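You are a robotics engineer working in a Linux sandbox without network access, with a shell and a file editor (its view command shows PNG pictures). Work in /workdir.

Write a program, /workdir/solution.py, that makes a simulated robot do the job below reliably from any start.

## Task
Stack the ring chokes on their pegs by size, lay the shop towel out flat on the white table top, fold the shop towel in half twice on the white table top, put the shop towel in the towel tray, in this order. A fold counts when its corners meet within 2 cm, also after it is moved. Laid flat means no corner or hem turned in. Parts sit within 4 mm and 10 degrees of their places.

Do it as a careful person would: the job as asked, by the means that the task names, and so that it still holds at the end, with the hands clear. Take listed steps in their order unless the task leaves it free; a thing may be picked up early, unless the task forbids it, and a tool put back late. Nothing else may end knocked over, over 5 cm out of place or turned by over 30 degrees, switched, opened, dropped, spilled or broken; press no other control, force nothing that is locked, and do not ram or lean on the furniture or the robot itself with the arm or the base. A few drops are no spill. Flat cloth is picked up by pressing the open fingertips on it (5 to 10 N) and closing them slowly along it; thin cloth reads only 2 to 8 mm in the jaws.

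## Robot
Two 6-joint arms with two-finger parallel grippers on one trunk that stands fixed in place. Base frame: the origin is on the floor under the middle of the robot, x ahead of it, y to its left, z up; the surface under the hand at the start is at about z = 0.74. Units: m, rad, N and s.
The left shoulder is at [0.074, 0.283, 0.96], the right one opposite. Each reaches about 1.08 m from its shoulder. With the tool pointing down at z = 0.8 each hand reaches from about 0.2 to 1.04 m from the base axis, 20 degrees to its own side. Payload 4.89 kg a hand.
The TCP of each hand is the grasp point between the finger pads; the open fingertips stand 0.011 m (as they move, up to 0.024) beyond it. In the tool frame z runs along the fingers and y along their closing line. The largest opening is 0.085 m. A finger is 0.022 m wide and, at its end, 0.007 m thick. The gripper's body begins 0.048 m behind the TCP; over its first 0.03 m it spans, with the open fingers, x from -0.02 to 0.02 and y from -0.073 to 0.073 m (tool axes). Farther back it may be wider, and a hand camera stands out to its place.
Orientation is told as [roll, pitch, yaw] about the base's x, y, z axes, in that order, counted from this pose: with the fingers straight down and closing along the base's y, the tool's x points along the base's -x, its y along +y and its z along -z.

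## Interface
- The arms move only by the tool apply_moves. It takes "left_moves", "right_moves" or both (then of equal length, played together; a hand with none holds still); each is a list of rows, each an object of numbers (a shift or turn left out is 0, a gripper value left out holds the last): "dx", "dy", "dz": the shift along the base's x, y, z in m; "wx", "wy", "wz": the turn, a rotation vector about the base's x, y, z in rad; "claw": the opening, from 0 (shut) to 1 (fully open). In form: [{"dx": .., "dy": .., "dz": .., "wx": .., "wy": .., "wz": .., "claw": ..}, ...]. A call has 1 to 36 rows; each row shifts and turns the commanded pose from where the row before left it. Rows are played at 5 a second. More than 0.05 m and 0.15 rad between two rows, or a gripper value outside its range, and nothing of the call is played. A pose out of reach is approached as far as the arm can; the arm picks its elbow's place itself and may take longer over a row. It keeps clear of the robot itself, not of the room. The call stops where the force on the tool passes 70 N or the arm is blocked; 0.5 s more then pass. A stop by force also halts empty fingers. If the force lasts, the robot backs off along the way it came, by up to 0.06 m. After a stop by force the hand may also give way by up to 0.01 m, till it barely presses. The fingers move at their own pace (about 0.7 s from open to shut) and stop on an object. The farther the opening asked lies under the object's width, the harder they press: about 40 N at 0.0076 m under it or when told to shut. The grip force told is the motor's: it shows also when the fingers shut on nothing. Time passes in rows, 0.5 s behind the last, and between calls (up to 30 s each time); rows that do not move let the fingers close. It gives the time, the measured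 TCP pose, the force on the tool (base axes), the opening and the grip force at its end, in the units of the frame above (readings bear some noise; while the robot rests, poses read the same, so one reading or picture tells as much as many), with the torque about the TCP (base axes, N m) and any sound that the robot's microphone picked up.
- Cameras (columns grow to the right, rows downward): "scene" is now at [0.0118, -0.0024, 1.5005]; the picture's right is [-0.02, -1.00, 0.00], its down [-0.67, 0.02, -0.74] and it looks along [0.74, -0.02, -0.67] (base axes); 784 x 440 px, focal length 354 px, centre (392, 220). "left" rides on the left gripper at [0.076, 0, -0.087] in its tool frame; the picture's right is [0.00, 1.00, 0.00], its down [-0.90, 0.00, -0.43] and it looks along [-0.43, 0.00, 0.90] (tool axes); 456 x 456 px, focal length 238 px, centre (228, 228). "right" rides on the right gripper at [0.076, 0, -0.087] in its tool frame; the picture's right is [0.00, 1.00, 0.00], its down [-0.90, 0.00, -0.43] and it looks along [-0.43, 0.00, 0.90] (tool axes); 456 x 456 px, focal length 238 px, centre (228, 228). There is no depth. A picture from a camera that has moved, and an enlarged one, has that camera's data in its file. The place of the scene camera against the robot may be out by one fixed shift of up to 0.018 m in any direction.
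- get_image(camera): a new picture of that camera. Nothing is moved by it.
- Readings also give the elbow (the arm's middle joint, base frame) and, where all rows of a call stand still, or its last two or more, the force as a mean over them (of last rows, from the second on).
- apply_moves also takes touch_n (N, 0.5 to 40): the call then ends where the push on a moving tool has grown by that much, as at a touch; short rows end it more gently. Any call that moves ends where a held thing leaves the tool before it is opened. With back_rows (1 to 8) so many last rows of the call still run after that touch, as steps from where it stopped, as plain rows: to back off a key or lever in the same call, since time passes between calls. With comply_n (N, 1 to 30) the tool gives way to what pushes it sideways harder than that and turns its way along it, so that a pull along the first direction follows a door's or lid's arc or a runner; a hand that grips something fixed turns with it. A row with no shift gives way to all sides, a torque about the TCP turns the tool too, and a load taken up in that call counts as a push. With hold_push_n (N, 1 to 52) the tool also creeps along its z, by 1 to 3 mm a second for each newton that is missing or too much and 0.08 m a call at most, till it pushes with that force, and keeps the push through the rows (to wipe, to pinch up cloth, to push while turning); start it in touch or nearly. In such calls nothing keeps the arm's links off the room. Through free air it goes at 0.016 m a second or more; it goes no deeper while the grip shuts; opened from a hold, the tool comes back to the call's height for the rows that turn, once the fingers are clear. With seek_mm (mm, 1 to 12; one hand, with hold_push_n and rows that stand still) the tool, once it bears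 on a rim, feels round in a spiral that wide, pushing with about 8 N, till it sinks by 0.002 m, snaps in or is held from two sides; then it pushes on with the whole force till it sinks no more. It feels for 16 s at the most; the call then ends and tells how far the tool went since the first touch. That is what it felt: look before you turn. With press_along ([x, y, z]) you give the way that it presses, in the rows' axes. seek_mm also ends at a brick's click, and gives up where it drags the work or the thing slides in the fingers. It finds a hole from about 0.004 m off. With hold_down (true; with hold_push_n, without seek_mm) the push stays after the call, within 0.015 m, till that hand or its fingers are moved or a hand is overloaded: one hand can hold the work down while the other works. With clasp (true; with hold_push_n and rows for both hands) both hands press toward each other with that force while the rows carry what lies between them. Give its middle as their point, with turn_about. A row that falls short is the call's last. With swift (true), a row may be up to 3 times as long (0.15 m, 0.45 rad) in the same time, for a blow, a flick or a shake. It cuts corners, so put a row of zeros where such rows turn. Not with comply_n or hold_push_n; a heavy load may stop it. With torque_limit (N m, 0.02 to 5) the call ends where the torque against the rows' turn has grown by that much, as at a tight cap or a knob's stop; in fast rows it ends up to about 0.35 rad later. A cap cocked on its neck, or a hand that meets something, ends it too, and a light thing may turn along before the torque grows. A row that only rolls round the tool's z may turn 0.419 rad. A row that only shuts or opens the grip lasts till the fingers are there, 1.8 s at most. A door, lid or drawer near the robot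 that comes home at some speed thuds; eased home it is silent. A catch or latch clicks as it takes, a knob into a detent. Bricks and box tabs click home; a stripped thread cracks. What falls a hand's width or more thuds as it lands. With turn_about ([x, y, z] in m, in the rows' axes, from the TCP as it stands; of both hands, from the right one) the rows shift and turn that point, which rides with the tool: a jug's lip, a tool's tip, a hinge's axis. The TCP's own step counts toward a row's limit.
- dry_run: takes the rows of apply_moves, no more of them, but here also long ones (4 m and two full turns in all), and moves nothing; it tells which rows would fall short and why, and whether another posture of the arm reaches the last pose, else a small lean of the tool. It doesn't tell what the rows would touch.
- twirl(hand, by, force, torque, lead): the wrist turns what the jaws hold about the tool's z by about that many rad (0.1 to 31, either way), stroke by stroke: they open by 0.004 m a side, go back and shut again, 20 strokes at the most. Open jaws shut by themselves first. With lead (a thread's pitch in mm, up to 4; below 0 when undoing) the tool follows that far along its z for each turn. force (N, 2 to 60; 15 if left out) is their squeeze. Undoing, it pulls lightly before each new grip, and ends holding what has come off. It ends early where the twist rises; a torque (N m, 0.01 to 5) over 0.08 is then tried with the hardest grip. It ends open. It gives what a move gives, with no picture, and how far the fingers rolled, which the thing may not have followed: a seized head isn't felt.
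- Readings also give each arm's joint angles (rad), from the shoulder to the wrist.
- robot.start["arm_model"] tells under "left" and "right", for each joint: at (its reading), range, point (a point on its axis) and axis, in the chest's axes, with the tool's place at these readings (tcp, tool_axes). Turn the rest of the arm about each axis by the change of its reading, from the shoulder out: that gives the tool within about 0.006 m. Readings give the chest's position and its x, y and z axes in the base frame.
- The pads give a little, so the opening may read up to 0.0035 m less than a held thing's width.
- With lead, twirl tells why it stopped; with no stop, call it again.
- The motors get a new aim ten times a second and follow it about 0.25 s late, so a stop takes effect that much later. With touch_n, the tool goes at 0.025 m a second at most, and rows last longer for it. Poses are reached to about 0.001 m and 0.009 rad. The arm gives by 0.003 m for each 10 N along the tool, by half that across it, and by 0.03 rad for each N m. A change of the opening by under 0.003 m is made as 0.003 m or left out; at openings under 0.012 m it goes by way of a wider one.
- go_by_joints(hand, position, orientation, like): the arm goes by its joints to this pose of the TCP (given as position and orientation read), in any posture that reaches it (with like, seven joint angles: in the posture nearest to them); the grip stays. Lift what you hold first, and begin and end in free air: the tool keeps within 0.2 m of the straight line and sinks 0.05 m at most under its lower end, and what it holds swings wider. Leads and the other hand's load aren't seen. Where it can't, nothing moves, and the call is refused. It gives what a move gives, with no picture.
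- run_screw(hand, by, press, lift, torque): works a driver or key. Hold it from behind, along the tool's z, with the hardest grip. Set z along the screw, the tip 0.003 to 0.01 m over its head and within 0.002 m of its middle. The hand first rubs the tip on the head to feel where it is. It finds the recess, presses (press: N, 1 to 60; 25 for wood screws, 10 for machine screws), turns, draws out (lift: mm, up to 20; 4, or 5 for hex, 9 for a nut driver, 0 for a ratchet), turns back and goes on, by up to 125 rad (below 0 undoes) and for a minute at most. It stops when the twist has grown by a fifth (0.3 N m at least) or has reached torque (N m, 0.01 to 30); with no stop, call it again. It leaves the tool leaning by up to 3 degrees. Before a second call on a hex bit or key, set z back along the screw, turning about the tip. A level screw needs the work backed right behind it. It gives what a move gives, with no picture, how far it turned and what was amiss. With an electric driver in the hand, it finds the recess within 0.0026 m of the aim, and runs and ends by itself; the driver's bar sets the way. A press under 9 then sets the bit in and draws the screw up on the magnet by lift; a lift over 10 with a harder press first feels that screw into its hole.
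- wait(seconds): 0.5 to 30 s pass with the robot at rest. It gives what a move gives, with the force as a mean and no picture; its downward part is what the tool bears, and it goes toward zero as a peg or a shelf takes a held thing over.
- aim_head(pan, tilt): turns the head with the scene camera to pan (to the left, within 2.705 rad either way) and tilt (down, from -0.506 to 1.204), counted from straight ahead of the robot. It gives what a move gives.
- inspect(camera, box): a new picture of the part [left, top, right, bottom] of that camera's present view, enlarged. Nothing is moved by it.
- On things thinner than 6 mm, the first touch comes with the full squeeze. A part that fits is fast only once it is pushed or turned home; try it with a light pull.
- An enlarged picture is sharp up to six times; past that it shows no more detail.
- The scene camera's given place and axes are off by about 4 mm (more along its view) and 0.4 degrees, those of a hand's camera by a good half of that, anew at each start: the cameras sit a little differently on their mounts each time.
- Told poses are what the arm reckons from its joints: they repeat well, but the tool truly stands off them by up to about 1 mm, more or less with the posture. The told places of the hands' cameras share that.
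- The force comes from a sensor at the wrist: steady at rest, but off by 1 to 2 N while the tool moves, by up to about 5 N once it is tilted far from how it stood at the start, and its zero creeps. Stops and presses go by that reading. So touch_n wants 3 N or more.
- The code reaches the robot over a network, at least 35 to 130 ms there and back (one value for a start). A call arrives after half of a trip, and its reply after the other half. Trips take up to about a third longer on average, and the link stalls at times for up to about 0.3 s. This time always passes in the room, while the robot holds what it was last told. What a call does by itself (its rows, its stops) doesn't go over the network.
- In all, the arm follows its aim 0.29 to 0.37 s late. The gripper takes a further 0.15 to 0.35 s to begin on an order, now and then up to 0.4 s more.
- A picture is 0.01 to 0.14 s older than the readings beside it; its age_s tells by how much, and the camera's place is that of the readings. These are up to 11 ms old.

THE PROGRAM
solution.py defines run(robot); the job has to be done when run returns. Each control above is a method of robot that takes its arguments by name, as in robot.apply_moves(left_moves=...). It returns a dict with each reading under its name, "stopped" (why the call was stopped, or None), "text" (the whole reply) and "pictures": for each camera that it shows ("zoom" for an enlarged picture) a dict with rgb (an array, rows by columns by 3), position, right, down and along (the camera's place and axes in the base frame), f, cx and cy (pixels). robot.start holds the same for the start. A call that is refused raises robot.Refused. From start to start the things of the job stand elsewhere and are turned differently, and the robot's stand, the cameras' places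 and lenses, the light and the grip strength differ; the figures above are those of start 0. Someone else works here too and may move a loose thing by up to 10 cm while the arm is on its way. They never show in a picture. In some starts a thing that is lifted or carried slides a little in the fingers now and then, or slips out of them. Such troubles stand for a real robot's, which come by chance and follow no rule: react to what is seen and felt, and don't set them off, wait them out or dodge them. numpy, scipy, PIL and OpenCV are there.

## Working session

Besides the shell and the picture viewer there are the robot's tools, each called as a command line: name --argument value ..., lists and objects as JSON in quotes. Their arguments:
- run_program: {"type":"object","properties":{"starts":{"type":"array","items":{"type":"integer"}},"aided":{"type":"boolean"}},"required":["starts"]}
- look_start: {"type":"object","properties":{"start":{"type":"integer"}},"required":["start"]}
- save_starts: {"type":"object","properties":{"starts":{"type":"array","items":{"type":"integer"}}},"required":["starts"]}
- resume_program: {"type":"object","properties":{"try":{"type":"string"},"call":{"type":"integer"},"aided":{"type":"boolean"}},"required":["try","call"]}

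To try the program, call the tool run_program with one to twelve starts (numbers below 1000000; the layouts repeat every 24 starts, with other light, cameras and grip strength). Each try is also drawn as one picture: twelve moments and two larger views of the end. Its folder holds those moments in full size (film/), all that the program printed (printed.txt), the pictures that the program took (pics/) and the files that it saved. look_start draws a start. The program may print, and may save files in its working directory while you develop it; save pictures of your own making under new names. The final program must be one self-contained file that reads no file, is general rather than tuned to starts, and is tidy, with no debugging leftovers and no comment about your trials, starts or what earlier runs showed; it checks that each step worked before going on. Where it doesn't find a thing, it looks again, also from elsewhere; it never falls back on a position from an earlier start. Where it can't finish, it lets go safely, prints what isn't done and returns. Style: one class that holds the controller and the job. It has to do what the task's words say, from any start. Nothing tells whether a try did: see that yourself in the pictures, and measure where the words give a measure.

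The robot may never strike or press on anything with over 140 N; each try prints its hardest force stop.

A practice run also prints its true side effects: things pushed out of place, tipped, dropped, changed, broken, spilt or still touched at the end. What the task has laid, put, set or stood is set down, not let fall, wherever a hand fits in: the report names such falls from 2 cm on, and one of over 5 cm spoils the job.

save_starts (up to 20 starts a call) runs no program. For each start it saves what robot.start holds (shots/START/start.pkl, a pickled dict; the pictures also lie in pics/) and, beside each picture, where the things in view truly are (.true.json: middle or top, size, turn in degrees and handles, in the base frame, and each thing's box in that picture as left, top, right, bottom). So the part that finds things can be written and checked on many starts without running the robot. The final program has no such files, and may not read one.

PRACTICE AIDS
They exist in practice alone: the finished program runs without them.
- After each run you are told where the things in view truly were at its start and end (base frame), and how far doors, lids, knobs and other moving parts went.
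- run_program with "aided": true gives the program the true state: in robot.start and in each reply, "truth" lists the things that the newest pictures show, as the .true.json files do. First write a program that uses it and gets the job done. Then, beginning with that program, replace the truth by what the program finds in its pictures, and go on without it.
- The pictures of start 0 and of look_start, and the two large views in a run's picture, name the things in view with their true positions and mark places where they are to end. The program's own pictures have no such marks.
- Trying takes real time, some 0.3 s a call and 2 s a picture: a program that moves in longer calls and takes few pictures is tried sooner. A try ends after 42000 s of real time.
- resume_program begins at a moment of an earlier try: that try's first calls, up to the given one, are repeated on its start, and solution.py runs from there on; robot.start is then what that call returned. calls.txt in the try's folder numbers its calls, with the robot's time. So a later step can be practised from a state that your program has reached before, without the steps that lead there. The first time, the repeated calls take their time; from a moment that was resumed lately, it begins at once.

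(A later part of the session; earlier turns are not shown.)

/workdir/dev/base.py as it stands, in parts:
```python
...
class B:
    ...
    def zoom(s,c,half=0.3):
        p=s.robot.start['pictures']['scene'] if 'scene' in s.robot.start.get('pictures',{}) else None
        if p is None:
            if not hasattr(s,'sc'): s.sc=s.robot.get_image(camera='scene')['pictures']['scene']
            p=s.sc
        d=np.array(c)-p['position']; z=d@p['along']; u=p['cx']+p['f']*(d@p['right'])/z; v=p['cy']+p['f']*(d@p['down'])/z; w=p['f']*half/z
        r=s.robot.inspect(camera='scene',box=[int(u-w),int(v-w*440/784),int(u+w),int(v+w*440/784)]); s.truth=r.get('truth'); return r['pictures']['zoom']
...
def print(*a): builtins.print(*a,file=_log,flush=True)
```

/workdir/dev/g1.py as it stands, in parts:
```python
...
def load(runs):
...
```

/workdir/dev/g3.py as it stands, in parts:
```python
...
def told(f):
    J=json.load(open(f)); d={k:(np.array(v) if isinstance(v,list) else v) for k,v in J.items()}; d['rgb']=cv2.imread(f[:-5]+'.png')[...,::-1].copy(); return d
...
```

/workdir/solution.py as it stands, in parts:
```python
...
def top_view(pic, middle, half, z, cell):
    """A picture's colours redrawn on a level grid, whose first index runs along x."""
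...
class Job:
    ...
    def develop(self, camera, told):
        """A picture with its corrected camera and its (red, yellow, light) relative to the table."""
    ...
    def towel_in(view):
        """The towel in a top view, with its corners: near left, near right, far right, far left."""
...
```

run_program --starts '[224,225,226,227,228,229,230,231,232,233,234,235]'

```text
start 224: the program ran to its end; ended at 661 s after 319 calls; force stops 0; side effects: none; picture: runs/038_start224/film.png
truly, at the start (base frame, m): large ring choke middle [0.728, 0.455, 0.749], turned 13.0 degrees; large ring choke middle [0.705, 0.231, 0.749], turned -48.0 degrees; large ring choke middle [0.743, 0.03, 0.749], turned -52.0 degrees; medium ring choke middle [0.622, 0.201, 0.748], turned 9.0 degrees; medium ring choke middle [0.825, 0.13, 0.748], turned -72.0 degrees; medium ring choke middle [0.832, 0.31, 0.748], turned -9.0 degrees; small ring choke middle [0.711, 0.111, 0.746], turned 103.0 degrees; small ring choke middle [0.681, 0.367, 0.746], turned -5.0 degrees; small ring choke middle [0.828, 0.239, 0.746], turned 20.0 degrees; shop towel middle [0.877, -0.164, 0.746], its own corners [[0.681, -0.103, 0.741], [0.758, -0.327, 0.741], [1.074, -0.239, 0.742], [1.007, -0.031, 0.741]], 45% lying open; white table top top [0.89, -0.13, 0.74], turned -90.0 degrees; towel tray top [0.795, -0.535, 0.744], turned -90.0 degrees
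truly, at the end (base frame, m): large ring choke middle [0.921, 0.308, 0.784], turned 13.0 degrees; large ring choke middle [0.921, 0.309, 0.802], turned -48.0 degrees; large ring choke middle [0.921, 0.309, 0.767], turned -52.0 degrees; medium ring choke middle [0.92, 0.24, 0.797], turned 10.0 degrees; medium ring choke middle [0.921, 0.239, 0.766], turned -52.0 degrees; medium ring choke middle [0.921, 0.239, 0.781], turned 61.0 degrees; small ring choke middle [0.92, 0.178, 0.777], turned 102.0 degrees; small ring choke middle [0.919, 0.179, 0.789], turned -6.0 degrees; small ring choke middle [0.92, 0.179, 0.764], turned 70.0 degrees; shop towel middle [0.796, -0.537, 0.748], its own corners [[0.703, -0.652, 0.746], [0.714, -0.646, 0.745], [0.713, -0.646, 0.75], [0.715, -0.647, 0.749]], 26% lying open; white table top top [0.89, -0.13, 0.74], turned -90.0 degrees; towel tray top [0.795, -0.535, 0.744], turned -90.0 degrees; towel tray middle [0.795, -0.535, 0.757], turned -90.0 degrees
The job is done.

start 225: the program ran to its end; ended at 717 s after 344 calls; force stops 0; side effects: none; picture: runs/038_start225/film.png
truly, at the start (base frame, m): large ring choke middle [0.674, 0.416, 0.749], turned -27.0 degrees; large ring choke middle [0.78, 0.309, 0.749], turned 155.0 degrees; large ring choke middle [0.864, 0.106, 0.749], turned -104.0 degrees; medium ring choke middle [0.7, 0.319, 0.748], turned -95.0 degrees; medium ring choke middle [0.779, 0.178, 0.748], turned -88.0 degrees; medium ring choke middle [0.944, 0.416, 0.748], turned -73.0 degrees; small ring choke middle [0.665, 0.049, 0.746], turned 4.0 degrees; small ring choke middle [0.771, 0.377, 0.746], turned -180.0 degrees; small ring choke middle [0.856, 0.253, 0.746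], turned -158.0 degrees; shop towel middle [0.821, -0.153, 0.746], its own corners [[0.628, -0.082, 0.741], [0.694, -0.309, 0.741], [1.013, -0.237, 0.741], [0.958, -0.026, 0.741]], 46% lying open; white table top top [0.89, -0.13, 0.74], turned -90.0 degrees; towel tray top [0.795, -0.535, 0.744], turned -90.0 degrees
truly, at the end (base frame, m): large ring choke middle [0.921, 0.309, 0.802], turned -27.0 degrees; large ring choke middle [0.92, 0.309, 0.784], turned 155.0 degrees; large ring choke middle [0.921, 0.31, 0.767], turned -122.0 degrees; medium ring choke middle [0.92, 0.239, 0.797], turned -94.0 degrees; medium ring choke middle [0.92, 0.239, 0.781], turned -89.0 degrees; medium ring choke middle [0.92, 0.239, 0.766], turned -63.0 degrees; small ring choke middle [0.92, 0.179, 0.777], turned 5.0 degrees; small ring choke middle [0.919, 0.179, 0.764], turned -180.0 degrees; small ring choke middle [0.92, 0.178, 0.789], turned 113.0 degrees; shop towel middle [0.796, -0.539, 0.748], its own corners [[0.707, -0.655, 0.746], [0.716, -0.651, 0.745], [0.715, -0.651, 0.75], [0.715, -0.648, 0.749]], 26% lying open; white table top top [0.89, -0.13, 0.74], turned -90.0 degrees; towel tray top [0.796, -0.537, 0.744], turned -90.0 degrees; towel tray middle [0.796, -0.537, 0.757], turned -90.0 degrees
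The job is done.

start 226: the program ran to its end; ended at 752 s after 353 calls; force stops 0; side effects: none; picture: runs/038_start226/film.png
truly, at the start (base frame, m): large ring choke middle [0.66, 0.399, 0.749], turned -126.0 degrees; large ring choke middle [0.749, 0.258, 0.749], turned -91.0 degrees; large ring choke middle [0.738, 0.074, 0.749], turned 100.0 degrees; medium ring choke middle [0.764, 0.344, 0.748], turned -13.0 degrees; medium ring choke middle [0.779, 0.183, 0.748], turned -97.0 degrees; medium ring choke middle [0.845, 0.331, 0.748], turned 155.0 degrees; small ring choke middle [0.632, 0.116, 0.746], turned -96.0 degrees; small ring choke middle [0.772, 0.425, 0.746], turned 54.0 degrees; small ring choke middle [0.704, 0.184, 0.746], turned -69.0 degrees; shop towel middle [0.874, -0.149, 0.746], its own corners [[0.696, -0.048, 0.741], [0.717, -0.272, 0.741], [1.051, -0.263, 0.741], [1.031, -0.048, 0.741]], 45% lying open; white table top top [0.89, -0.13, 0.74], turned -90.0 degrees; towel tray top [0.795, -0.535, 0.744], turned -90.0 degrees
truly, at the end (base frame, m): large ring choke middle [0.921, 0.309, 0.802], turned -127.0 degrees; large ring choke middle [0.92, 0.309, 0.767], turned -91.0 degrees; large ring choke middle [0.921, 0.309, 0.784], turned 90.0 degrees; medium ring choke middle [0.921, 0.239, 0.797], turned -19.0 degrees; medium ring choke middle [0.92, 0.239, 0.781], turned -96.0 degrees; medium ring choke middle [0.92, 0.238, 0.766], turned -125.0 degrees; small ring choke middle [0.921, 0.179, 0.789], turned -89.0 degrees; small ring choke middle [0.92, 0.18, 0.764], turned 54.0 degrees; small ring choke middle [0.921, 0.179, 0.777], turned -66.0 degrees; shop towel middle [0.793, -0.537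, 0.748], its own corners [[0.704, -0.652, 0.746], [0.712, -0.65, 0.745], [0.713, -0.65, 0.75], [0.714, -0.647, 0.748]], 26% lying open; white table top top [0.89, -0.13, 0.74], turned -90.0 degrees; towel tray top [0.794, -0.536, 0.744], turned -90.0 degrees; towel tray middle [0.794, -0.536, 0.757], turned -90.0 degrees
The job is done.

start 227: the program ran to its end; ended at 706 s after 339 calls; force stops 0; side effects: none; picture: runs/038_start227/film.png
truly, at the start (base frame, m): large ring choke middle [0.645, 0.315, 0.749], turned 82.0 degrees; large ring choke middle [0.726, 0.244, 0.749], turned -90.0 degrees; large ring choke middle [0.881, 0.039, 0.749], turned -122.0 degrees; medium ring choke middle [0.639, 0.233, 0.748], turned -55.0 degrees; medium ring choke middle [0.814, 0.126, 0.748], turned -91.0 degrees; medium ring choke middle [0.967, 0.39, 0.748], turned -122.0 degrees; small ring choke middle [0.74, 0.101, 0.746], turned 152.0 degrees; small ring choke middle [0.783, 0.318, 0.746], turned -99.0 degrees; small ring choke middle [0.788, 0.252, 0.746], turned -77.0 degrees; shop towel middle [0.862, -0.175, 0.746], its own corners [[0.673, -0.093, 0.741], [0.726, -0.323, 0.741], [1.05, -0.268, 0.741], [1.005, -0.057, 0.741]], 45% lying open; white table top top [0.89, -0.13, 0.74], turned -90.0 degrees; towel tray top [0.795, -0.535, 0.744], turned -90.0 degrees
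truly, at the end (base frame, m): large ring choke middle [0.921, 0.309, 0.802], turned 82.0 degrees; large ring choke middle [0.921, 0.309, 0.784], turned -90.0 degrees; large ring choke middle [0.921, 0.309, 0.767], turned -125.0 degrees; medium ring choke middle [0.919, 0.239, 0.797], turned -54.0 degrees; medium ring choke middle [0.92, 0.239, 0.781], turned -90.0 degrees; medium ring choke middle [0.921, 0.239, 0.766], turned -125.0 degrees; small ring choke middle [0.92, 0.179, 0.789], turned 153.0 degrees; small ring choke middle [0.92, 0.179, 0.764], turned -98.0 degrees; small ring choke middle [0.92, 0.179, 0.777], turned -26.0 degrees; shop towel middle [0.796, -0.538, 0.748], its own corners [[0.707, -0.655, 0.745], [0.709, -0.633, 0.745], [0.72, -0.651, 0.75], [0.709, -0.652, 0.749]], 26% lying open; white table top top [0.89, -0.13, 0.74], turned -90.0 degrees; towel tray top [0.794, -0.536, 0.744], turned -90.0 degrees; towel tray middle [0.794, -0.536, 0.757], turned -90.0 degrees
The job is done.

start 228: the program ran to its end; ended at 685 s after 330 calls; force stops 0; side effects: none; picture: runs/038_start228/film.png
truly, at the start (base frame, m): large ring choke middle [0.652, 0.371, 0.749], turned -78.0 degrees; large ring choke middle [0.735, 0.246, 0.749], turned -69.0 degrees; large ring choke middle [0.784, 0.124, 0.749], turned 151.0 degrees; medium ring choke middle [0.642, 0.234, 0.748], turned -81.0 degrees; medium ring choke middle [0.753, 0.04, 0.748], turned -172.0 degrees; medium ring choke middle [0.816, 0.343, 0.748], turned -74.0 degrees; small ring choke middle [0.653, 0.167, 0.746], turned 36.0 degrees; small ring choke middle [0.737, 0.381, 0.746], turned -95.0 degrees; small ring choke middle [0.82, 0.229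, 0.746], turned -113.0 degrees; shop towel middle [0.825, -0.192, 0.746], its own corners [[0.622, -0.159, 0.741], [0.731, -0.37, 0.741], [1.031, -0.237, 0.741], [0.935, -0.04, 0.741]], 46% lying open; white table top top [0.89, -0.13, 0.74], turned -90.0 degrees; towel tray top [0.795, -0.535, 0.744], turned -90.0 degrees
truly, at the end (base frame, m): large ring choke middle [0.921, 0.309, 0.802], turned -79.0 degrees; large ring choke middle [0.92, 0.309, 0.784], turned -71.0 degrees; large ring choke middle [0.92, 0.31, 0.767], turned 150.0 degrees; medium ring choke middle [0.919, 0.238, 0.797], turned -83.0 degrees; medium ring choke middle [0.92, 0.239, 0.781], turned -173.0 degrees; medium ring choke middle [0.92, 0.238, 0.766], turned -77.0 degrees; small ring choke middle [0.92, 0.179, 0.789], turned 34.0 degrees; small ring choke middle [0.92, 0.18, 0.777], turned -93.0 degrees; small ring choke middle [0.92, 0.179, 0.764], turned -115.0 degrees; shop towel middle [0.797, -0.535, 0.748], its own corners [[0.708, -0.653, 0.745], [0.72, -0.649, 0.745], [0.717, -0.648, 0.751], [0.718, -0.646, 0.75]], 27% lying open; white table top top [0.89, -0.13, 0.74], turned -90.0 degrees; towel tray top [0.797, -0.534, 0.744], turned -90.0 degrees; towel tray middle [0.797, -0.534, 0.757], turned -90.0 degrees
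The job is done.

start 229: the program ran to its end; ended at 679 s after 339 calls; force stops 0; side effects: none; picture: runs/038_start229/film.png
truly, at the start (base frame, m): large ring choke middle [0.696, 0.44, 0.749], turned -43.0 degrees; large ring choke middle [0.732, 0.289, 0.749], turned 160.0 degrees; large ring choke middle [0.773, 0.081, 0.749], turned -112.0 degrees; medium ring choke middle [0.646, 0.333, 0.748], turned 157.0 degrees; medium ring choke middle [0.76, 0.206, 0.748], turned -176.0 degrees; medium ring choke middle [0.818, 0.321, 0.748], turned -87.0 degrees; small ring choke middle [0.644, 0.045, 0.746], turned -60.0 degrees; small ring choke middle [0.854, 0.404, 0.746], turned 29.0 degrees; small ring choke middle [0.842, 0.258, 0.746], turned -79.0 degrees; shop towel middle [0.838, -0.106, 0.746], its own corners [[0.643, -0.043, 0.741], [0.716, -0.266, 0.741], [1.034, -0.183, 0.741], [0.97, 0.025, 0.741]], 46% lying open; white table top top [0.89, -0.13, 0.74], turned -90.0 degrees; towel tray top [0.795, -0.535, 0.744], turned -90.0 degrees
truly, at the end (base frame, m): large ring choke middle [0.92, 0.309, 0.802], turned -43.0 degrees; large ring choke middle [0.92, 0.309, 0.784], turned 162.0 degrees; large ring choke middle [0.92, 0.308, 0.767], turned -112.0 degrees; medium ring choke middle [0.92, 0.24, 0.797], turned 163.0 degrees; medium ring choke middle [0.92, 0.238, 0.781], turned -176.0 degrees; medium ring choke middle [0.92, 0.238, 0.766], turned -89.0 degrees; small ring choke middle [0.919, 0.178, 0.789], turned -53.0 degrees; small ring choke middle [0.921, 0.179, 0.764], turned 26.0 degrees; small ring choke middle [0.919, 0.179, 0.777], turned 4.0 degrees; shop towel middle [0.792, -0.542, 0.748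], its own corners [[0.701, -0.658, 0.745], [0.712, -0.655, 0.745], [0.71, -0.651, 0.751], [0.712, -0.652, 0.749]], 27% lying open; white table top top [0.89, -0.13, 0.74], turned -90.0 degrees; towel tray top [0.796, -0.541, 0.744], turned -90.0 degrees; towel tray middle [0.796, -0.541, 0.757], turned -90.0 degrees
The job is done.

start 230: the program ran to its end; ended at 674 s after 336 calls; force stops 0; side effects: none; picture: runs/038_start230/film.png
truly, at the start (base frame, m): large ring choke middle [0.666, 0.373, 0.749], turned -99.0 degrees; large ring choke middle [0.71, 0.279, 0.749], turned -67.0 degrees; large ring choke middle [0.788, 0.141, 0.749], turned -58.0 degrees; medium ring choke middle [0.62, 0.29, 0.748], turned -2.0 degrees; medium ring choke middle [0.683, 0.197, 0.748], turned -163.0 degrees; medium ring choke middle [0.856, 0.444, 0.748], turned 131.0 degrees; small ring choke middle [0.707, 0.059, 0.746], turned -147.0 degrees; small ring choke middle [0.76, 0.406, 0.746], turned 157.0 degrees; small ring choke middle [0.821, 0.271, 0.746], turned -73.0 degrees; shop towel middle [0.842, -0.153, 0.746], its own corners [[0.636, -0.152, 0.741], [0.774, -0.342, 0.741], [1.052, -0.168, 0.741], [0.927, 0.012, 0.741]], 46% lying open; white table top top [0.89, -0.13, 0.74], turned -90.0 degrees; towel tray top [0.795, -0.535, 0.744], turned -90.0 degrees; towel tray middle [0.795, -0.535, 0.757], turned -90.0 degrees
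truly, at the end (base frame, m): large ring choke middle [0.92, 0.309, 0.802], turned -99.0 degrees; large ring choke middle [0.92, 0.309, 0.784], turned -67.0 degrees; large ring choke middle [0.92, 0.309, 0.767], turned -57.0 degrees; medium ring choke middle [0.919, 0.239, 0.797], turned -3.0 degrees; medium ring choke middle [0.92, 0.239, 0.781], turned -154.0 degrees; medium ring choke middle [0.92, 0.24, 0.766], turned 126.0 degrees; small ring choke middle [0.921, 0.179, 0.789], turned -147.0 degrees; small ring choke middle [0.92, 0.179, 0.777], turned 159.0 degrees; small ring choke middle [0.92, 0.18, 0.764], turned -87.0 degrees; shop towel middle [0.797, -0.537, 0.748], its own corners [[0.705, -0.649, 0.745], [0.714, -0.646, 0.745], [0.712, -0.645, 0.751], [0.711, -0.645, 0.75]], 26% lying open; white table top top [0.89, -0.13, 0.74], turned -90.0 degrees; towel tray top [0.796, -0.533, 0.744], turned -90.0 degrees; towel tray middle [0.796, -0.533, 0.757], turned -90.0 degrees
The job is done.

start 231: the program ran to its end; ended at 736 s after 342 calls; force stops 0; side effects: none; picture: runs/038_start231/film.png
truly, at the start (base frame, m): large ring choke middle [0.63, 0.386, 0.749], turned 142.0 degrees; large ring choke middle [0.733, 0.307, 0.749], turned -81.0 degrees; large ring choke middle [0.849, 0.12, 0.749], turned 40.0 degrees; medium ring choke middle [0.659, 0.205, 0.748], turned -84.0 degrees; medium ring choke middle [0.739, 0.163, 0.748], turned -3.0 degrees; medium ring choke middle [0.821, 0.431, 0.748], turned 166.0 degrees; small ring choke middle [0.752, 0.222, 0.746], turned -163.0 degrees; small ring choke middle [0.812, 0.333, 0.746], turned 66.0 degrees; small ring choke middle [0.83, 0.228, 0.746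], turned -131.0 degrees; shop towel middle [0.82, -0.121, 0.746], its own corners [[0.638, -0.027, 0.741], [0.675, -0.26, 0.741], [1.002, -0.222, 0.741], [0.972, -0.012, 0.741]], 45% lying open; white table top top [0.89, -0.08, 0.74], turned -90.0 degrees; towel tray top [0.795, -0.485, 0.744], turned -90.0 degrees
truly, at the end (base frame, m): large ring choke middle [0.921, 0.359, 0.802], turned 142.0 degrees; large ring choke middle [0.919, 0.359, 0.784], turned -83.0 degrees; large ring choke middle [0.921, 0.359, 0.767], turned 40.0 degrees; medium ring choke middle [0.921, 0.288, 0.797], turned -85.0 degrees; medium ring choke middle [0.921, 0.289, 0.781], turned -4.0 degrees; medium ring choke middle [0.921, 0.288, 0.766], turned 164.0 degrees; small ring choke middle [0.92, 0.23, 0.789], turned -163.0 degrees; small ring choke middle [0.92, 0.229, 0.777], turned 55.0 degrees; small ring choke middle [0.92, 0.23, 0.764], turned -71.0 degrees; shop towel middle [0.795, -0.491, 0.748], its own corners [[0.709, -0.611, 0.746], [0.716, -0.602, 0.745], [0.715, -0.602, 0.75], [0.712, -0.601, 0.749]], 27% lying open; white table top top [0.89, -0.08, 0.74], turned -90.0 degrees; towel tray top [0.796, -0.489, 0.744], turned -90.0 degrees; towel tray middle [0.796, -0.489, 0.757], turned -90.0 degrees
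The job is done.

start 232: the program ran to its end; ended at 655 s after 336 calls; force stops 0; side effects: none; picture: runs/038_start232/film.png
truly, at the start (base frame, m): large ring choke middle [0.657, 0.394, 0.749], turned -148.0 degrees; large ring choke middle [0.743, 0.261, 0.749], turned 16.0 degrees; large ring choke middle [0.814, 0.03, 0.749], turned -120.0 degrees; medium ring choke middle [0.642, 0.278, 0.748], turned -96.0 degrees; medium ring choke middle [0.729, 0.13, 0.748], turned -109.0 degrees; medium ring choke middle [0.832, 0.35, 0.748], turned -53.0 degrees; small ring choke middle [0.692, 0.041, 0.746], turned 82.0 degrees; small ring choke middle [0.738, 0.367, 0.746], turned 13.0 degrees; small ring choke middle [0.806, 0.173, 0.746], turned -33.0 degrees; shop towel middle [0.844, -0.107, 0.746], its own corners [[0.65, -0.038, 0.741], [0.718, -0.265, 0.741], [1.038, -0.185, 0.741], [0.98, 0.021, 0.741]], 45% lying open; white table top top [0.89, -0.13, 0.74], turned -90.0 degrees; towel tray top [0.795, -0.535, 0.744], turned -90.0 degrees
truly, at the end (base frame, m): large ring choke middle [0.92, 0.309, 0.802], turned -150.0 degrees; large ring choke middle [0.92, 0.309, 0.784], turned 21.0 degrees; large ring choke middle [0.92, 0.309, 0.767], turned -122.0 degrees; medium ring choke middle [0.92, 0.239, 0.797], turned -96.0 degrees; medium ring choke middle [0.919, 0.239, 0.781], turned -109.0 degrees; medium ring choke middle [0.92, 0.239, 0.766], turned 16.0 degrees; small ring choke middle [0.92, 0.179, 0.789], turned 82.0 degrees; small ring choke middle [0.92, 0.179, 0.777], turned 17.0 degrees; small ring choke middle [0.92, 0.178, 0.764], turned -34.0 degrees; shop towel middle [0.794, -0.54, 0.748],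 its own corners [[0.706, -0.657, 0.746], [0.714, -0.649, 0.745], [0.713, -0.651, 0.75], [0.712, -0.649, 0.749]], 27% lying open; white table top top [0.89, -0.13, 0.74], turned -90.0 degrees; towel tray top [0.796, -0.538, 0.744], turned -90.0 degrees; towel tray middle [0.796, -0.538, 0.757], turned -90.0 degrees
The job is done.

start 233: the program ran to its end; ended at 661 s after 331 calls; force stops 0; side effects: none; picture: runs/038_start233/film.png
truly, at the start (base frame, m): large ring choke middle [0.667, 0.414, 0.749], turned -118.0 degrees; large ring choke middle [0.743, 0.325, 0.749], turned 116.0 degrees; large ring choke middle [0.918, 0.111, 0.749], turned 22.0 degrees; medium ring choke middle [0.641, 0.277, 0.748], turned -89.0 degrees; medium ring choke middle [0.79, 0.149, 0.748], turned -34.0 degrees; medium ring choke middle [0.822, 0.387, 0.748], turned 89.0 degrees; small ring choke middle [0.681, 0.114, 0.746], turned 159.0 degrees; small ring choke middle [0.822, 0.468, 0.746], turned -58.0 degrees; small ring choke middle [0.747, 0.233, 0.746], turned -76.0 degrees; shop towel middle [0.841, -0.034, 0.746], its own corners [[0.659, 0.06, 0.741], [0.696, -0.173, 0.741], [1.022, -0.143, 0.741], [0.993, 0.075, 0.741]], 46% lying open; white table top top [0.89, -0.08, 0.74], turned -90.0 degrees; towel tray top [0.795, -0.485, 0.744], turned -90.0 degrees
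truly, at the end (base frame, m): large ring choke middle [0.92, 0.358, 0.802], turned -118.0 degrees; large ring choke middle [0.921, 0.359, 0.784], turned 117.0 degrees; large ring choke middle [0.92, 0.358, 0.767], turned 18.0 degrees; medium ring choke middle [0.92, 0.289, 0.797], turned -90.0 degrees; medium ring choke middle [0.92, 0.289, 0.781], turned -34.0 degrees; medium ring choke middle [0.921, 0.289, 0.766], turned 150.0 degrees; small ring choke middle [0.919, 0.229, 0.789], turned 161.0 degrees; small ring choke middle [0.919, 0.229, 0.764], turned -56.0 degrees; small ring choke middle [0.92, 0.229, 0.777], turned -77.0 degrees; shop towel middle [0.797, -0.487, 0.748], its own corners [[0.707, -0.605, 0.746], [0.718, -0.599, 0.745], [0.718, -0.6, 0.751], [0.717, -0.599, 0.749]], 26% lying open; white table top top [0.89, -0.08, 0.74], turned -90.0 degrees; towel tray top [0.797, -0.486, 0.744], turned -89.0 degrees; towel tray middle [0.797, -0.486, 0.757], turned -89.0 degrees
The job is done.

start 234: the program ran to its end; ended at 700 s after 339 calls; force stops 0; side effects: none; picture: runs/038_start234/film.png
truly, at the start (base frame, m): large ring choke middle [0.746, 0.45, 0.749], turned -136.0 degrees; large ring choke middle [0.657, 0.201, 0.749], turned 10.0 degrees; large ring choke middle [0.842, 0.153, 0.749], turned 131.0 degrees; medium ring choke middle [0.642, 0.297, 0.748], turned -137.0 degrees; medium ring choke middle [0.824, 0.065, 0.748], turned 116.0 degrees; medium ring choke middle [0.733, 0.228, 0.748], turned -178.0 degrees; small ring choke middle [0.651, 0.132, 0.746], turned -169.0 degrees; small ring choke middle [0.721, 0.297, 0.746], turned -65.0 degrees; small ring choke middle [0.83, 0.306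, 0.746], turned -179.0 degrees; shop towel middle [0.862, -0.11, 0.746], its own corners [[0.669, -0.04, 0.741], [0.735, -0.266, 0.741], [1.055, -0.192, 0.741], [0.998, 0.017, 0.741]], 46% lying open; white table top top [0.89, -0.13, 0.74], turned -90.0 degrees; towel tray top [0.795, -0.535, 0.744], turned -90.0 degrees
truly, at the end (base frame, m): large ring choke middle [0.92, 0.309, 0.784], turned -136.0 degrees; large ring choke middle [0.919, 0.31, 0.802], turned 11.0 degrees; large ring choke middle [0.921, 0.309, 0.767], turned -160.0 degrees; medium ring choke middle [0.92, 0.24, 0.797], turned -137.0 degrees; medium ring choke middle [0.919, 0.239, 0.766], turned 119.0 degrees; medium ring choke middle [0.92, 0.239, 0.781], turned -179.0 degrees; small ring choke middle [0.92, 0.179, 0.789], turned -169.0 degrees; small ring choke middle [0.921, 0.179, 0.777], turned -65.0 degrees; small ring choke middle [0.92, 0.178, 0.764], turned -119.0 degrees; shop towel middle [0.794, -0.539, 0.748], its own corners [[0.704, -0.656, 0.745], [0.716, -0.651, 0.745], [0.712, -0.651, 0.75], [0.714, -0.651, 0.748]], 26% lying open; white table top top [0.89, -0.13, 0.74], turned -90.0 degrees; towel tray top [0.793, -0.538, 0.744], turned -90.0 degrees; towel tray middle [0.793, -0.538, 0.757], turned -90.0 degrees
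The job is done.

start 235: the program ran to its end; ended at 670 s after 341 calls; force stops 0; side effects: none; picture: runs/038_start235/film.png
truly, at the start (base frame, m): large ring choke middle [0.643, 0.408, 0.749], turned 143.0 degrees; large ring choke middle [0.727, 0.248, 0.749], turned -80.0 degrees; large ring choke middle [0.916, 0.09, 0.749], turned 24.0 degrees; medium ring choke middle [0.652, 0.248, 0.748], turned -95.0 degrees; medium ring choke middle [0.781, 0.105, 0.748], turned -111.0 degrees; medium ring choke middle [0.815, 0.391, 0.748], turned 139.0 degrees; small ring choke middle [0.665, 0.023, 0.746], turned -103.0 degrees; small ring choke middle [0.703, 0.33, 0.746], turned 133.0 degrees; small ring choke middle [0.807, 0.227, 0.746], turned 139.0 degrees; shop towel middle [0.826, -0.113, 0.746], its own corners [[0.626, -0.067, 0.741], [0.718, -0.283, 0.741], [1.028, -0.172, 0.741], [0.947, 0.03, 0.741]], 45% lying open; white table top top [0.89, -0.13, 0.74], turned -90.0 degrees; towel tray top [0.795, -0.535, 0.744], turned -90.0 degrees
truly, at the end (base frame, m): large ring choke middle [0.92, 0.309, 0.802], turned 143.0 degrees; large ring choke middle [0.92, 0.309, 0.784], turned -40.0 degrees; large ring choke middle [0.921, 0.309, 0.767], turned 18.0 degrees; medium ring choke middle [0.92, 0.239, 0.797], turned -89.0 degrees; medium ring choke middle [0.919, 0.239, 0.781], turned -111.0 degrees; medium ring choke middle [0.919, 0.238, 0.766], turned 138.0 degrees; small ring choke middle [0.919, 0.179, 0.789], turned -103.0 degrees; small ring choke middle [0.92, 0.179, 0.777], turned 132.0 degrees; small ring choke middle [0.92, 0.178, 0.764], turned 138.0 degrees; shop towel middle [0.798, -0.541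, 0.748], its own corners [[0.704, -0.653, 0.746], [0.715, -0.649, 0.745], [0.712, -0.65, 0.75], [0.713, -0.651, 0.748]], 27% lying open; white table top top [0.89, -0.13, 0.74], turned -90.0 degrees; towel tray top [0.796, -0.54, 0.744], turned -90.0 degrees; towel tray middle [0.796, -0.54, 0.757], turned -90.0 degrees
The job is done.
```

```bash
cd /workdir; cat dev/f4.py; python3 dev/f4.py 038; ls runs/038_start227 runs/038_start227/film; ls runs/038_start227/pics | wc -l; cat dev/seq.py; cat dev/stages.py
```

```text
import sys,re,glob,numpy as np
np.set_printoptions(linewidth=200,precision=1,suppress=True)
def C(l): return np.array(eval(l.split()[-1]))
def mg(c): return np.linalg.norm(c[:,None]-c[None],axis=-1).max()
R=[]
for run in sys.argv[1:]:
  for f in sorted(glob.glob(f'runs/{run}_start*/log.txt'),key=lambda f:int(re.search(r'start(\d+)',f).group(1))):
    L=open(f).read().split('\n'); n=int(re.search(r'start(\d+)',f).group(1))
    I=[i for i,l in enumerate(L) if l.startswith('  plan')]
    if len(I)<2 or not any(l.startswith('END') for l in L): continue
    i=I[-1]; c0=C([l for l in L[:i] if l.startswith('  ends')][-1]); c3=C(next(l for l in L[i:] if l.startswith('  folded'))); c4=C(next(l for l in L if l.startswith('END')))
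    m=np.argsort(c0[:,0])[:2]; st=np.argsort(c0[:,0])[2:]
    a=c3[m].mean(0)-c3[st].mean(0); b=(c4[m].mean(0)-c4[st].mean(0))*(-1,-1,1)
    best=min(np.arange(-15,15.1,1),key=lambda s:mg(c4-np.outer(np.isin(range(4),m),(s,0,0))))
    R.append([a[0],b[0],b[0]-a[0],best,a[0]+best])
    print(n,'fold',a,round(mg(c3),1),'end',b,round(mg(c4),1),'best shift',best,'->',round(mg(c4-np.outer(np.isin(range(4),m),(best,0,0))),1), (c4-c4.mean(0))[np.r_[st,m],:2].tolist())
print(np.mean(R,0),np.std(R,0))
nan nan
runs/038_start227:
calls.txt
film
film.png
pics
printed.txt
solution.py

runs/038_start227/film:
00_0s.png
01_20s.png
02_58s.png
03_83s.png
04_120s.png
05_151s.png
06_216s.png
07_271s.png
08_345s.png
09_435s.png
10_607s.png
11_706s.png
152
# seq.py out run start first last H ncols : grid of zoom pictures
import sys,glob,cv2,numpy as np
out,run,s=sys.argv[1:4]; F=sorted(glob.glob(f'runs/{run}_start{s}/pics/*zoom.png'))
I=[]
for p in sys.argv[4].split(','):
    if ':' in p: a,b=p.split(':'); I+=list(range(int(a),int(b) if b else len(F)))
    else: I.append(int(p))
H=int(sys.argv[5]); n=int(sys.argv[6]); W=int(H*1.3); T=[]
for i in I:
    if i>=len(F): continue
    im=cv2.imread(F[i]); h,w=im.shape[:2]
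    if w>h*1.3: c=int((w-h*1.3)/2); im=im[:,c:w-c]
    k=H/h; im=cv2.resize(im,(min(W,int(im.shape[1]*k)),H),interpolation=cv2.INTER_AREA); im=np.clip(im*1.4,0,255).astype(np.uint8)
    im=np.pad(im,((0,0),(0,W-im.shape[1]),(0,0))); cv2.putText(im,f'{s}:{i}',(4,16),0,.5,(0,255,255),1); T.append(im)
while len(T)%n: T.append(np.zeros_like(T[0]))
cv2.imwrite(out,np.vstack([np.hstack(T[i:i+n]) for i in range(0,len(T),n)]))
# stages.py out run starts : flat / fold1 / fold2 / tray pictures of unaided tries, redrawn from above
import sys,glob,json,re,cv2,numpy as np,importlib.util
from types import SimpleNamespace
spec=importlib.util.spec_from_file_location('s','/workdir/solution.py'); m=importlib.util.module_from_spec(spec); spec.loader.exec_module(m)
out,run=sys.argv[1:3]; rows=[]
for s in sys.argv[3].split(','):
    job=object.__new__(m.Job); job.mount={'scene':np.zeros(6)}; job.white={}; job.table_z=.74; job.table=np.array([[.6,-.7],[1.18,.45]])
    S=[]
    for f in sorted(glob.glob(f'runs/{run}_start{s}/pics/*zoom.png'))[-42:]:
        t=json.load(open(f[:-3]+'json'))
        if t['position'][2]<1.4: continue
        t={k:np.array(v) for k,v in t.items()}; t['rgb']=cv2.imread(f)[...,::-1]
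        pic=job.develop('scene',t); w=job.towel_in(m.top_view(pic,(.85,-.2),(.33,.55),.742,.002))
        if w: S.append((f,pic,w,w.area/(.459*.351)))
    i1=max(i for i,x in enumerate(S) if x[3]>.9); i0=max([i for i in range(i1+1) if S[i][2].outline[:,0].min()>.595 and S[i][3]>.9] or [i1])
    i2=next((i for i in range(i1+1,len(S)) if S[i][3]<.33),len(S)-1)
    row=[]
    for i in (i0,i1+1,i2,len(S)-1):
        f,pic,w,a=S[i]; pic.colours=pic.told['rgb'].astype(np.float32); h=.26 if i==i0 else .2 if i==i1+1 else .17
        im=np.nan_to_num(m.top_view(pic,w.middle,h,.742,h/160).colours)[::-1,::-1,::-1]; im=np.clip(im*200/np.percentile(im,90),0,255).astype(np.uint8).copy()
        cv2.putText(im,f'{s} {f[-12:-9]} {a:.2f}',(4,14),0,.45,(0,0,0),1); row.append(im)
    rows.append(np.vstack(row))
cv2.imwrite(out,np.hstack(rows))
numpy/_core/fromnumeric.py:3860: RuntimeWarning: Mean of empty slice.
  return _methods._mean(a, axis=axis, dtype=dtype,
numpy/_core/_methods.py:144: RuntimeWarning: invalid value encountered in scalar divide
  ret = ret.dtype.type(ret / rcount)
numpy/_core/_methods.py:222: RuntimeWarning: Degrees of freedom <= 0 for slice
  ret = _var(a, axis=axis, dtype=dtype, out=out, ddof=ddof,
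numpy/_core/_methods.py:180: RuntimeWarning: invalid value encountered in divide
  arrmean = um.true_divide(arrmean, div, out=arrmean,
numpy/_core/_methods.py:214: RuntimeWarning: invalid value encountered in scalar divide
  ret = ret.dtype.type(ret / rcount)
```

View /workdir/runs/038_start227/film.png

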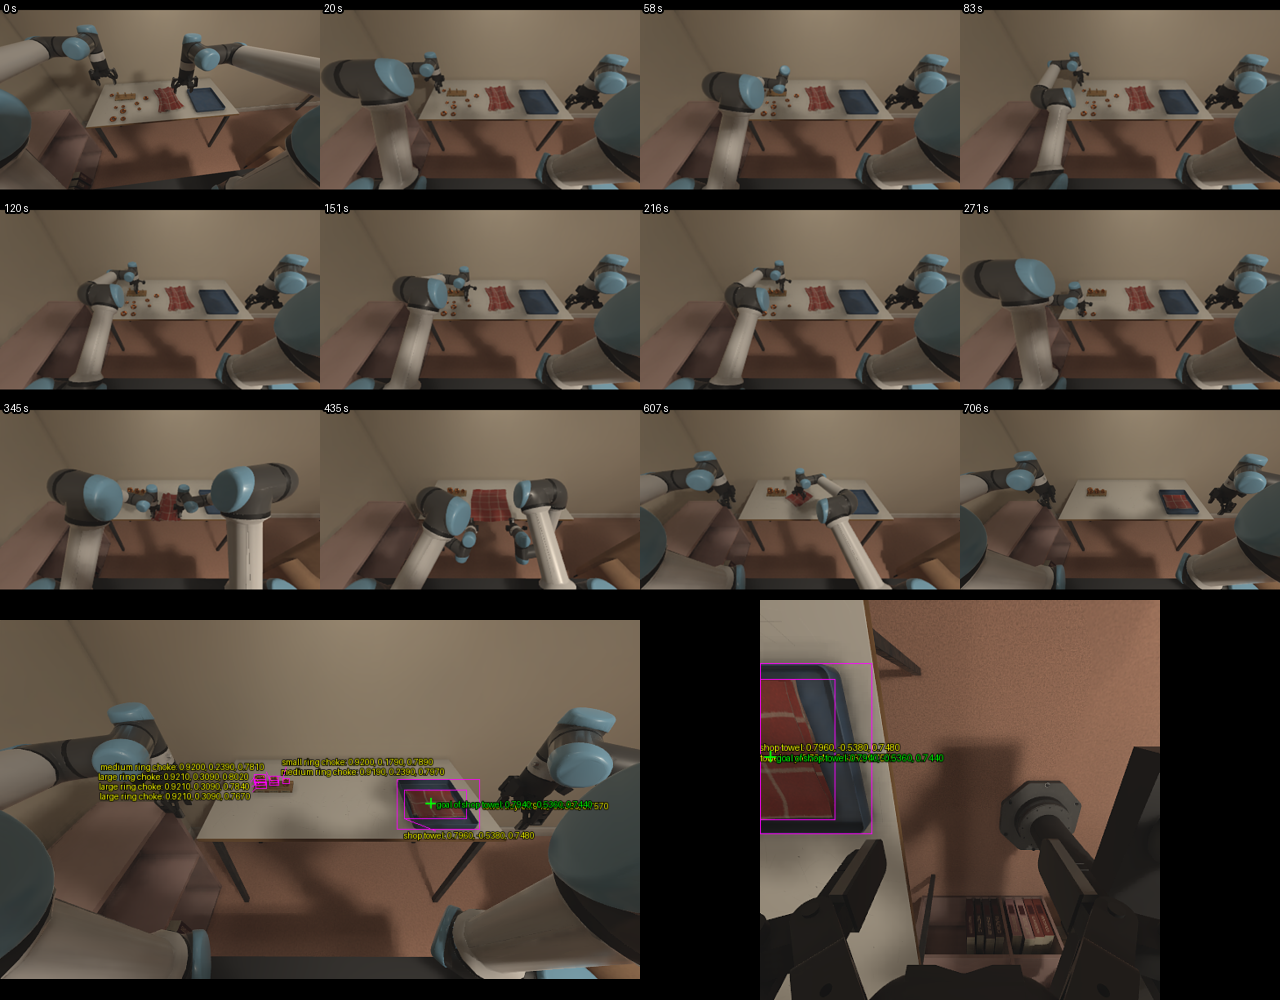

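```bash
cd /workdir; cat > dev/gaps.py <<'EOF'
import numpy as np
G={224:[[0.703,-0.652,0.746],[0.714,-0.646,0.745],[0.713,-0.646,0.75],[0.715,-0.647,0.749]],
225:[[0.707,-0.655,0.746],[0.716,-0.651,0.745],[0.715,-0.651,0.75],[0.715,-0.648,0.749]],
226:[[0.704,-0.652,0.746],[0.712,-0.65,0.745],[0.713,-0.65,0.75],[0.714,-0.647,0.748]],
227:[[0.707,-0.655,0.745],[0.709,-0.633,0.745],[0.72,-0.651,0.75],[0.709,-0.652,0.749]],
228:[[0.708,-0.653,0.745],[0.72,-0.649,0.745],[0.717,-0.648,0.751],[0.718,-0.646,0.75]],
229:[[0.701,-0.658,0.745],[0.712,-0.655,0.745],[0.71,-0.651,0.751],[0.712,-0.652,0.749]],
230:[[0.705,-0.649,0.745],[0.714,-0.646,0.745],[0.712,-0.645,0.751],[0.711,-0.645,0.75]],
231:[[0.709,-0.611,0.746],[0.716,-0.602,0.745],[0.715,-0.602,0.75],[0.712,-0.601,0.749]],
232:[[0.706,-0.657,0.746],[0.714,-0.649,0.745],[0.713,-0.651,0.75],[0.712,-0.649,0.749]],
233:[[0.707,-0.605,0.746],[0.718,-0.599,0.745],[0.718,-0.6,0.751],[0.717,-0.599,0.749]],
234:[[0.704,-0.656,0.745],[0.716,-0.651,0.745],[0.712,-0.651,0.75],[0.714,-0.651,0.748]],
235:[[0.704,-0.653,0.746],[0.715,-0.649,0.745],[0.712,-0.65,0.75],[0.713,-0.651,0.748]]}
for k,c in G.items():
    c=np.array(c); print(k,round(1000*np.linalg.norm(c[:,None]-c[None],axis=-1).max(),1))
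EOF
python3 dev/gaps.py; python3 dev/stages.py dev/v.png 038 224,226,227,228,231; grep -n "" runs/038_start227/calls.txt | sed -n 225,300p | cut -c1-170
```

```text
224 13.3
225 11.0
226 11.4
227 22.1
228 13.2
229 13.2
230 10.0
231 11.5
232 11.4
233 13.1
234 13.0
235 11.7
225:225 430.9 s apply_moves
226:226 431.0 s inspect
227:227 435.5 s apply_moves
228:228 438.7 s apply_moves
229:229 440.6 s apply_moves
230:230 441.7 s apply_moves
231:231 444.3 s apply_moves
232:232 445.7 s apply_moves
233:233 447.5 s apply_moves
234:234 448.9 s apply_moves
235:235 449.9 s apply_moves
236:236 454.1 s apply_moves
237:237 460.5 s apply_moves
238:238 463.3 s apply_moves
239:239 465.1 s apply_moves
240:240 469.5 s apply_moves
241:241 469.6 s inspect
242:242 474.9 s apply_moves
243:243 476.5 s apply_moves
244:244 478.5 s apply_moves
245:245 480.3 s apply_moves
246:246 481.7 s apply_moves
247:247 486.1 s apply_moves
248:248 486.2 s inspect
249:249 486.4 s inspect
250:250 486.6 s inspect
251:251 489.9 s apply_moves
252:252 491.3 s apply_moves
253:253 493.3 s apply_moves
254:254 495.3 s apply_moves
255:255 496.7 s apply_moves
256:256 500.1 s apply_moves
257:257 500.2 s inspect
258:258 504.5 s apply_moves
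259:259 507.7 s apply_moves
260:260 509.7 s apply_moves
261:261 510.7 s apply_moves
262:262 516.5 s apply_moves
263:263 516.6 s inspect
264:264 518.1 s apply_moves
265:265 520.9 s apply_moves
266:266 522.7 s apply_moves
267:267 526.9 s apply_moves
268:268 527.0 s inspect
269:269 527.2 s inspect
270:270 532.4 s apply_moves
271:271 534.0 s apply_moves
272:272 535.9 s apply_moves
273:273 543.5 s apply_moves
274:274 545.0 s apply_moves
275:275 549.3 s apply_moves
276:276 549.4 s inspect
277:277 549.6 s inspect
278:278 549.8 s inspect
279:279 550.0 s inspect
280:280 553.7 s apply_moves
281:281 555.3 s apply_moves
282:282 557.3 s apply_moves
283:283 559.3 s apply_moves
284:284 560.7 s apply_moves
285:285 564.3 s apply_moves
286:286 564.4 s inspect
287:287 569.1 s apply_moves
288:288 572.3 s apply_moves
289:289 574.2 s apply_moves
290:290 575.2 s apply_moves
291:291 580.2 s apply_moves
292:292 583.2 s apply_moves
293:293 585.0 s apply_moves
294:294 589.5 s apply_moves
295:295 589.6 s inspect
296:296 589.8 s inspect
297:297 590.0 s inspect
298:298 590.2 s inspect
299:299 595.3 s apply_moves
300:300 596.7 s apply_moves
```

View /workdir/dev/v.png

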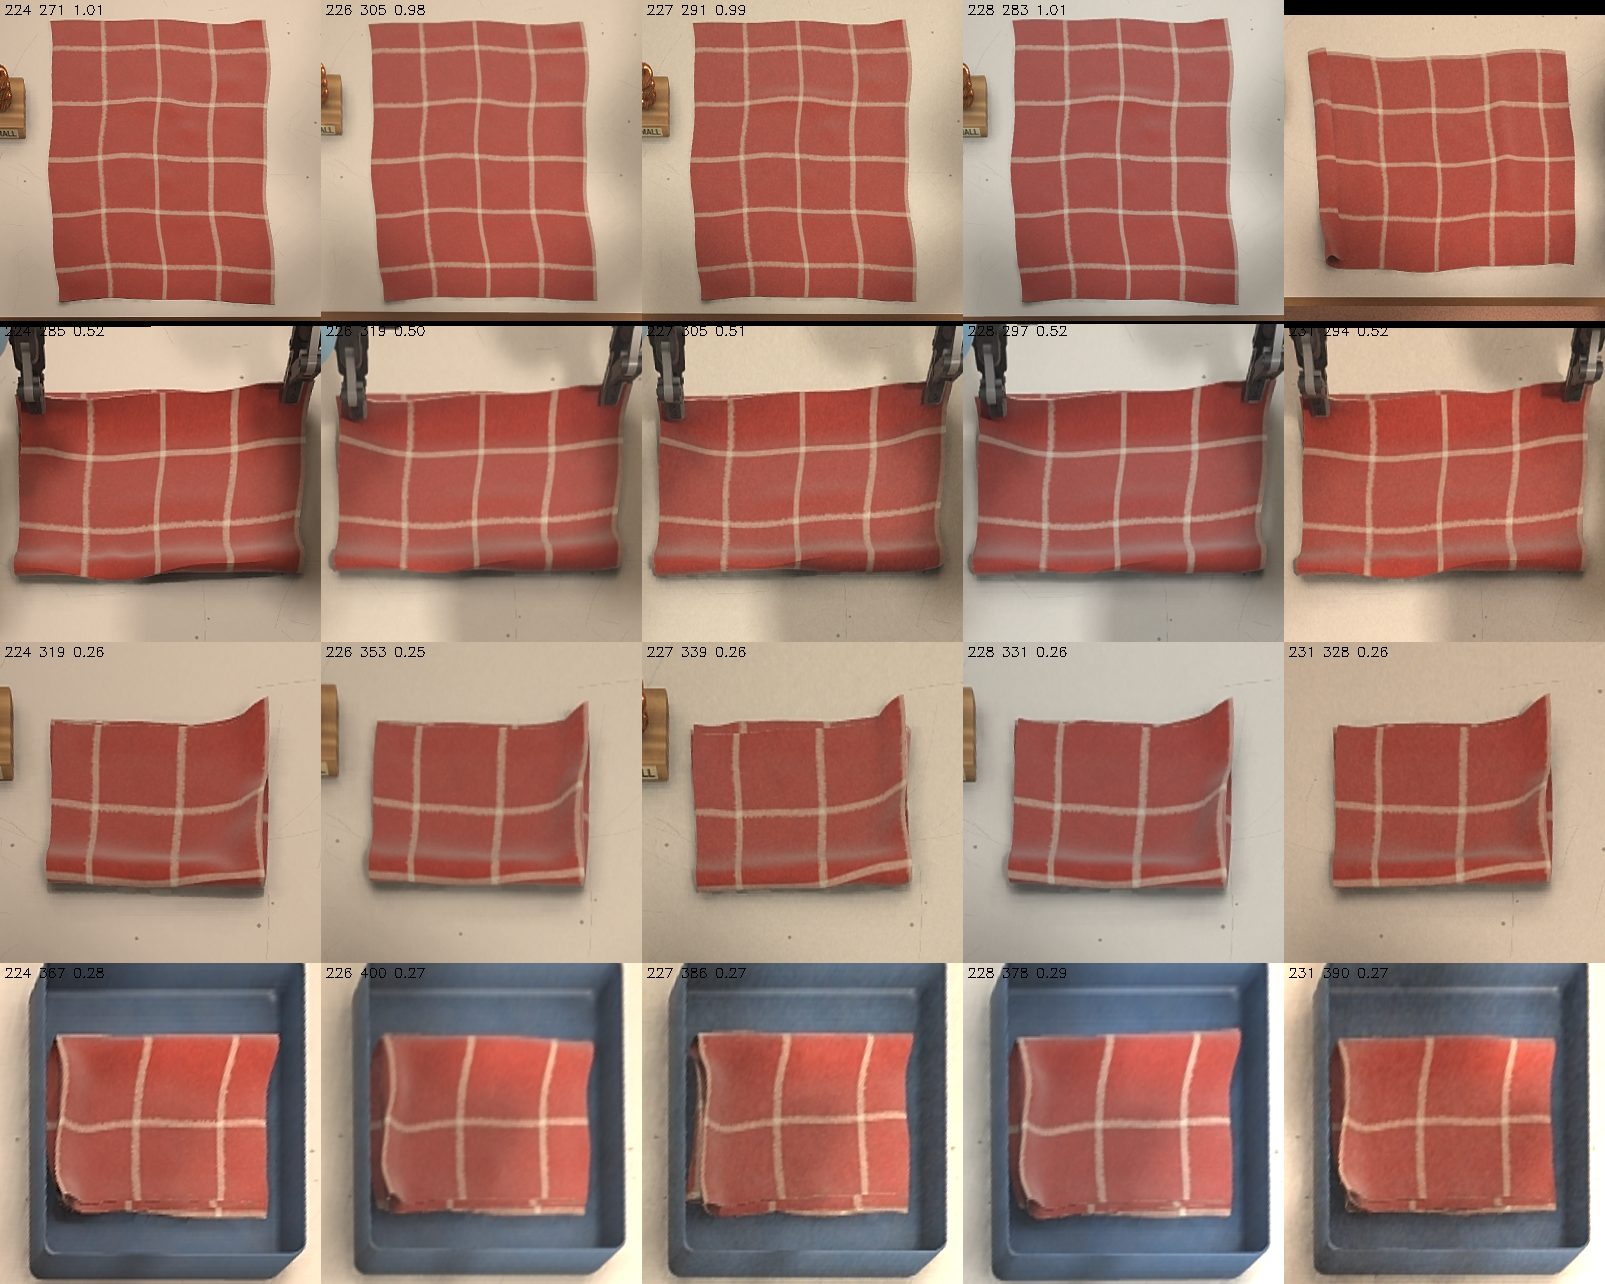

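```bash
cd /workdir; cat > dev/h1.py <<'EOF'
# h1.py out run start first last ncols size : scene zooms redrawn from above
import sys,glob,json,re,cv2,numpy as np,importlib.util
spec=importlib.util.spec_from_file_location('s','/workdir/solution.py'); m=importlib.util.module_from_spec(spec); spec.loader.exec_module(m)
out,run,s,a,b,n,size=sys.argv[1:8]; a,b,n,size=int(a),int(b),int(n),int(size); T=[]
job=object.__new__(m.Job); job.mount={'scene':np.zeros(6)}; job.white={}; job.table_z=.74; job.table=np.array([[.6,-.7],[1.18,.45]])
for f in sorted(glob.glob(f'runs/{run}_start{s}/pics/*zoom.png')):
    k=int(f[-12:-9])
    if not a<=k<=b: continue
    t=json.load(open(f[:-3]+'json'))
    if t['position'][2]<1.4: continue
    t={q:np.array(v) for q,v in t.items()}; t['rgb']=cv2.imread(f)[...,::-1]
    pic=job.develop('scene',t); w=job.towel_in(m.top_view(pic,(.85,-.2),(.33,.55),.742,.001))
    if not w: continue
    print(k,np.round(w.corners*1000).astype(int).tolist(),np.round(w.sides*1000))
    h=np.ptp(w.outline,axis=0).max()/2+.025; c=(w.outline.min(0)+w.outline.max(0))/2
    pic.colours=pic.told['rgb'].astype(np.float32)
    im=np.nan_to_num(m.top_view(pic,c,h,.742,h/(size//2)).colours)[::-1,::-1,::-1]; im=np.clip(im*200/np.percentile(im,90),0,255).astype(np.uint8).copy()
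    cv2.putText(im,f'{s} {k}',(4,14),0,.5,(0,0,0),1); T.append(im)
while len(T)%n: T.append(np.zeros_like(T[0]))
cv2.imwrite(out,np.vstack([np.hstack(T[i:i+n]) for i in range(0,len(T),n)]))
EOF
python3 dev/h1.py dev/v.png 038 227 289 345 4 480
```

```text
289 [[608, 86], [606, -263], [1063, -245], [1059, 100]] [349. 457. 345. 451.]
290 [[608, 86], [606, -263], [1063, -244], [1059, 100]] [349. 457. 344. 451.]
291 [[608, 86], [606, -263], [1062, -245], [1058, 100]] [349. 456. 345. 451.]
298 [[565, 90], [567, -261], [1026, -245], [1019, 105]] [351. 459. 350. 454.]
305 [[795, 108], [806, -252], [1040, -237], [1016, 106]] [360. 234. 344. 221.]
310 [[794, 108], [815, -250], [1034, -248], [1018, 106]] [359. 220. 355. 223.]
311 [[794, 108], [815, -251], [1033, -250], [1017, 105]] [359. 218. 356. 223.]
319 [[605, 76], [602, -149], [968, -135], [951, 95]] [225. 366. 231. 346.]
320 [[603, 75], [602, -150], [969, -133], [951, 96]] [225. 368. 229. 348.]
321 [[604, 75], [602, -150], [967, -135], [951, 95]] [225. 365. 231. 347.]
322 [[604, 75], [603, -149], [967, -135], [950, 95]] [225. 364. 231. 347.]
329 [[563, 79], [573, -149], [938, -116], [911, 113]] [229. 366. 230. 349.]
339 [[757, 107], [765, -118], [963, -110], [933, 112]] [225. 198. 224. 176.]
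340 [[756, 107], [765, -118], [963, -110], [933, 111]] [225. 198. 224. 177.]
341 [[756, 107], [764, -118], [963, -110], [933, 112]] [225. 200. 224. 178.]
342 [[756, 106], [765, -118], [963, -110], [932, 111]] [224. 198. 224. 176.]
```

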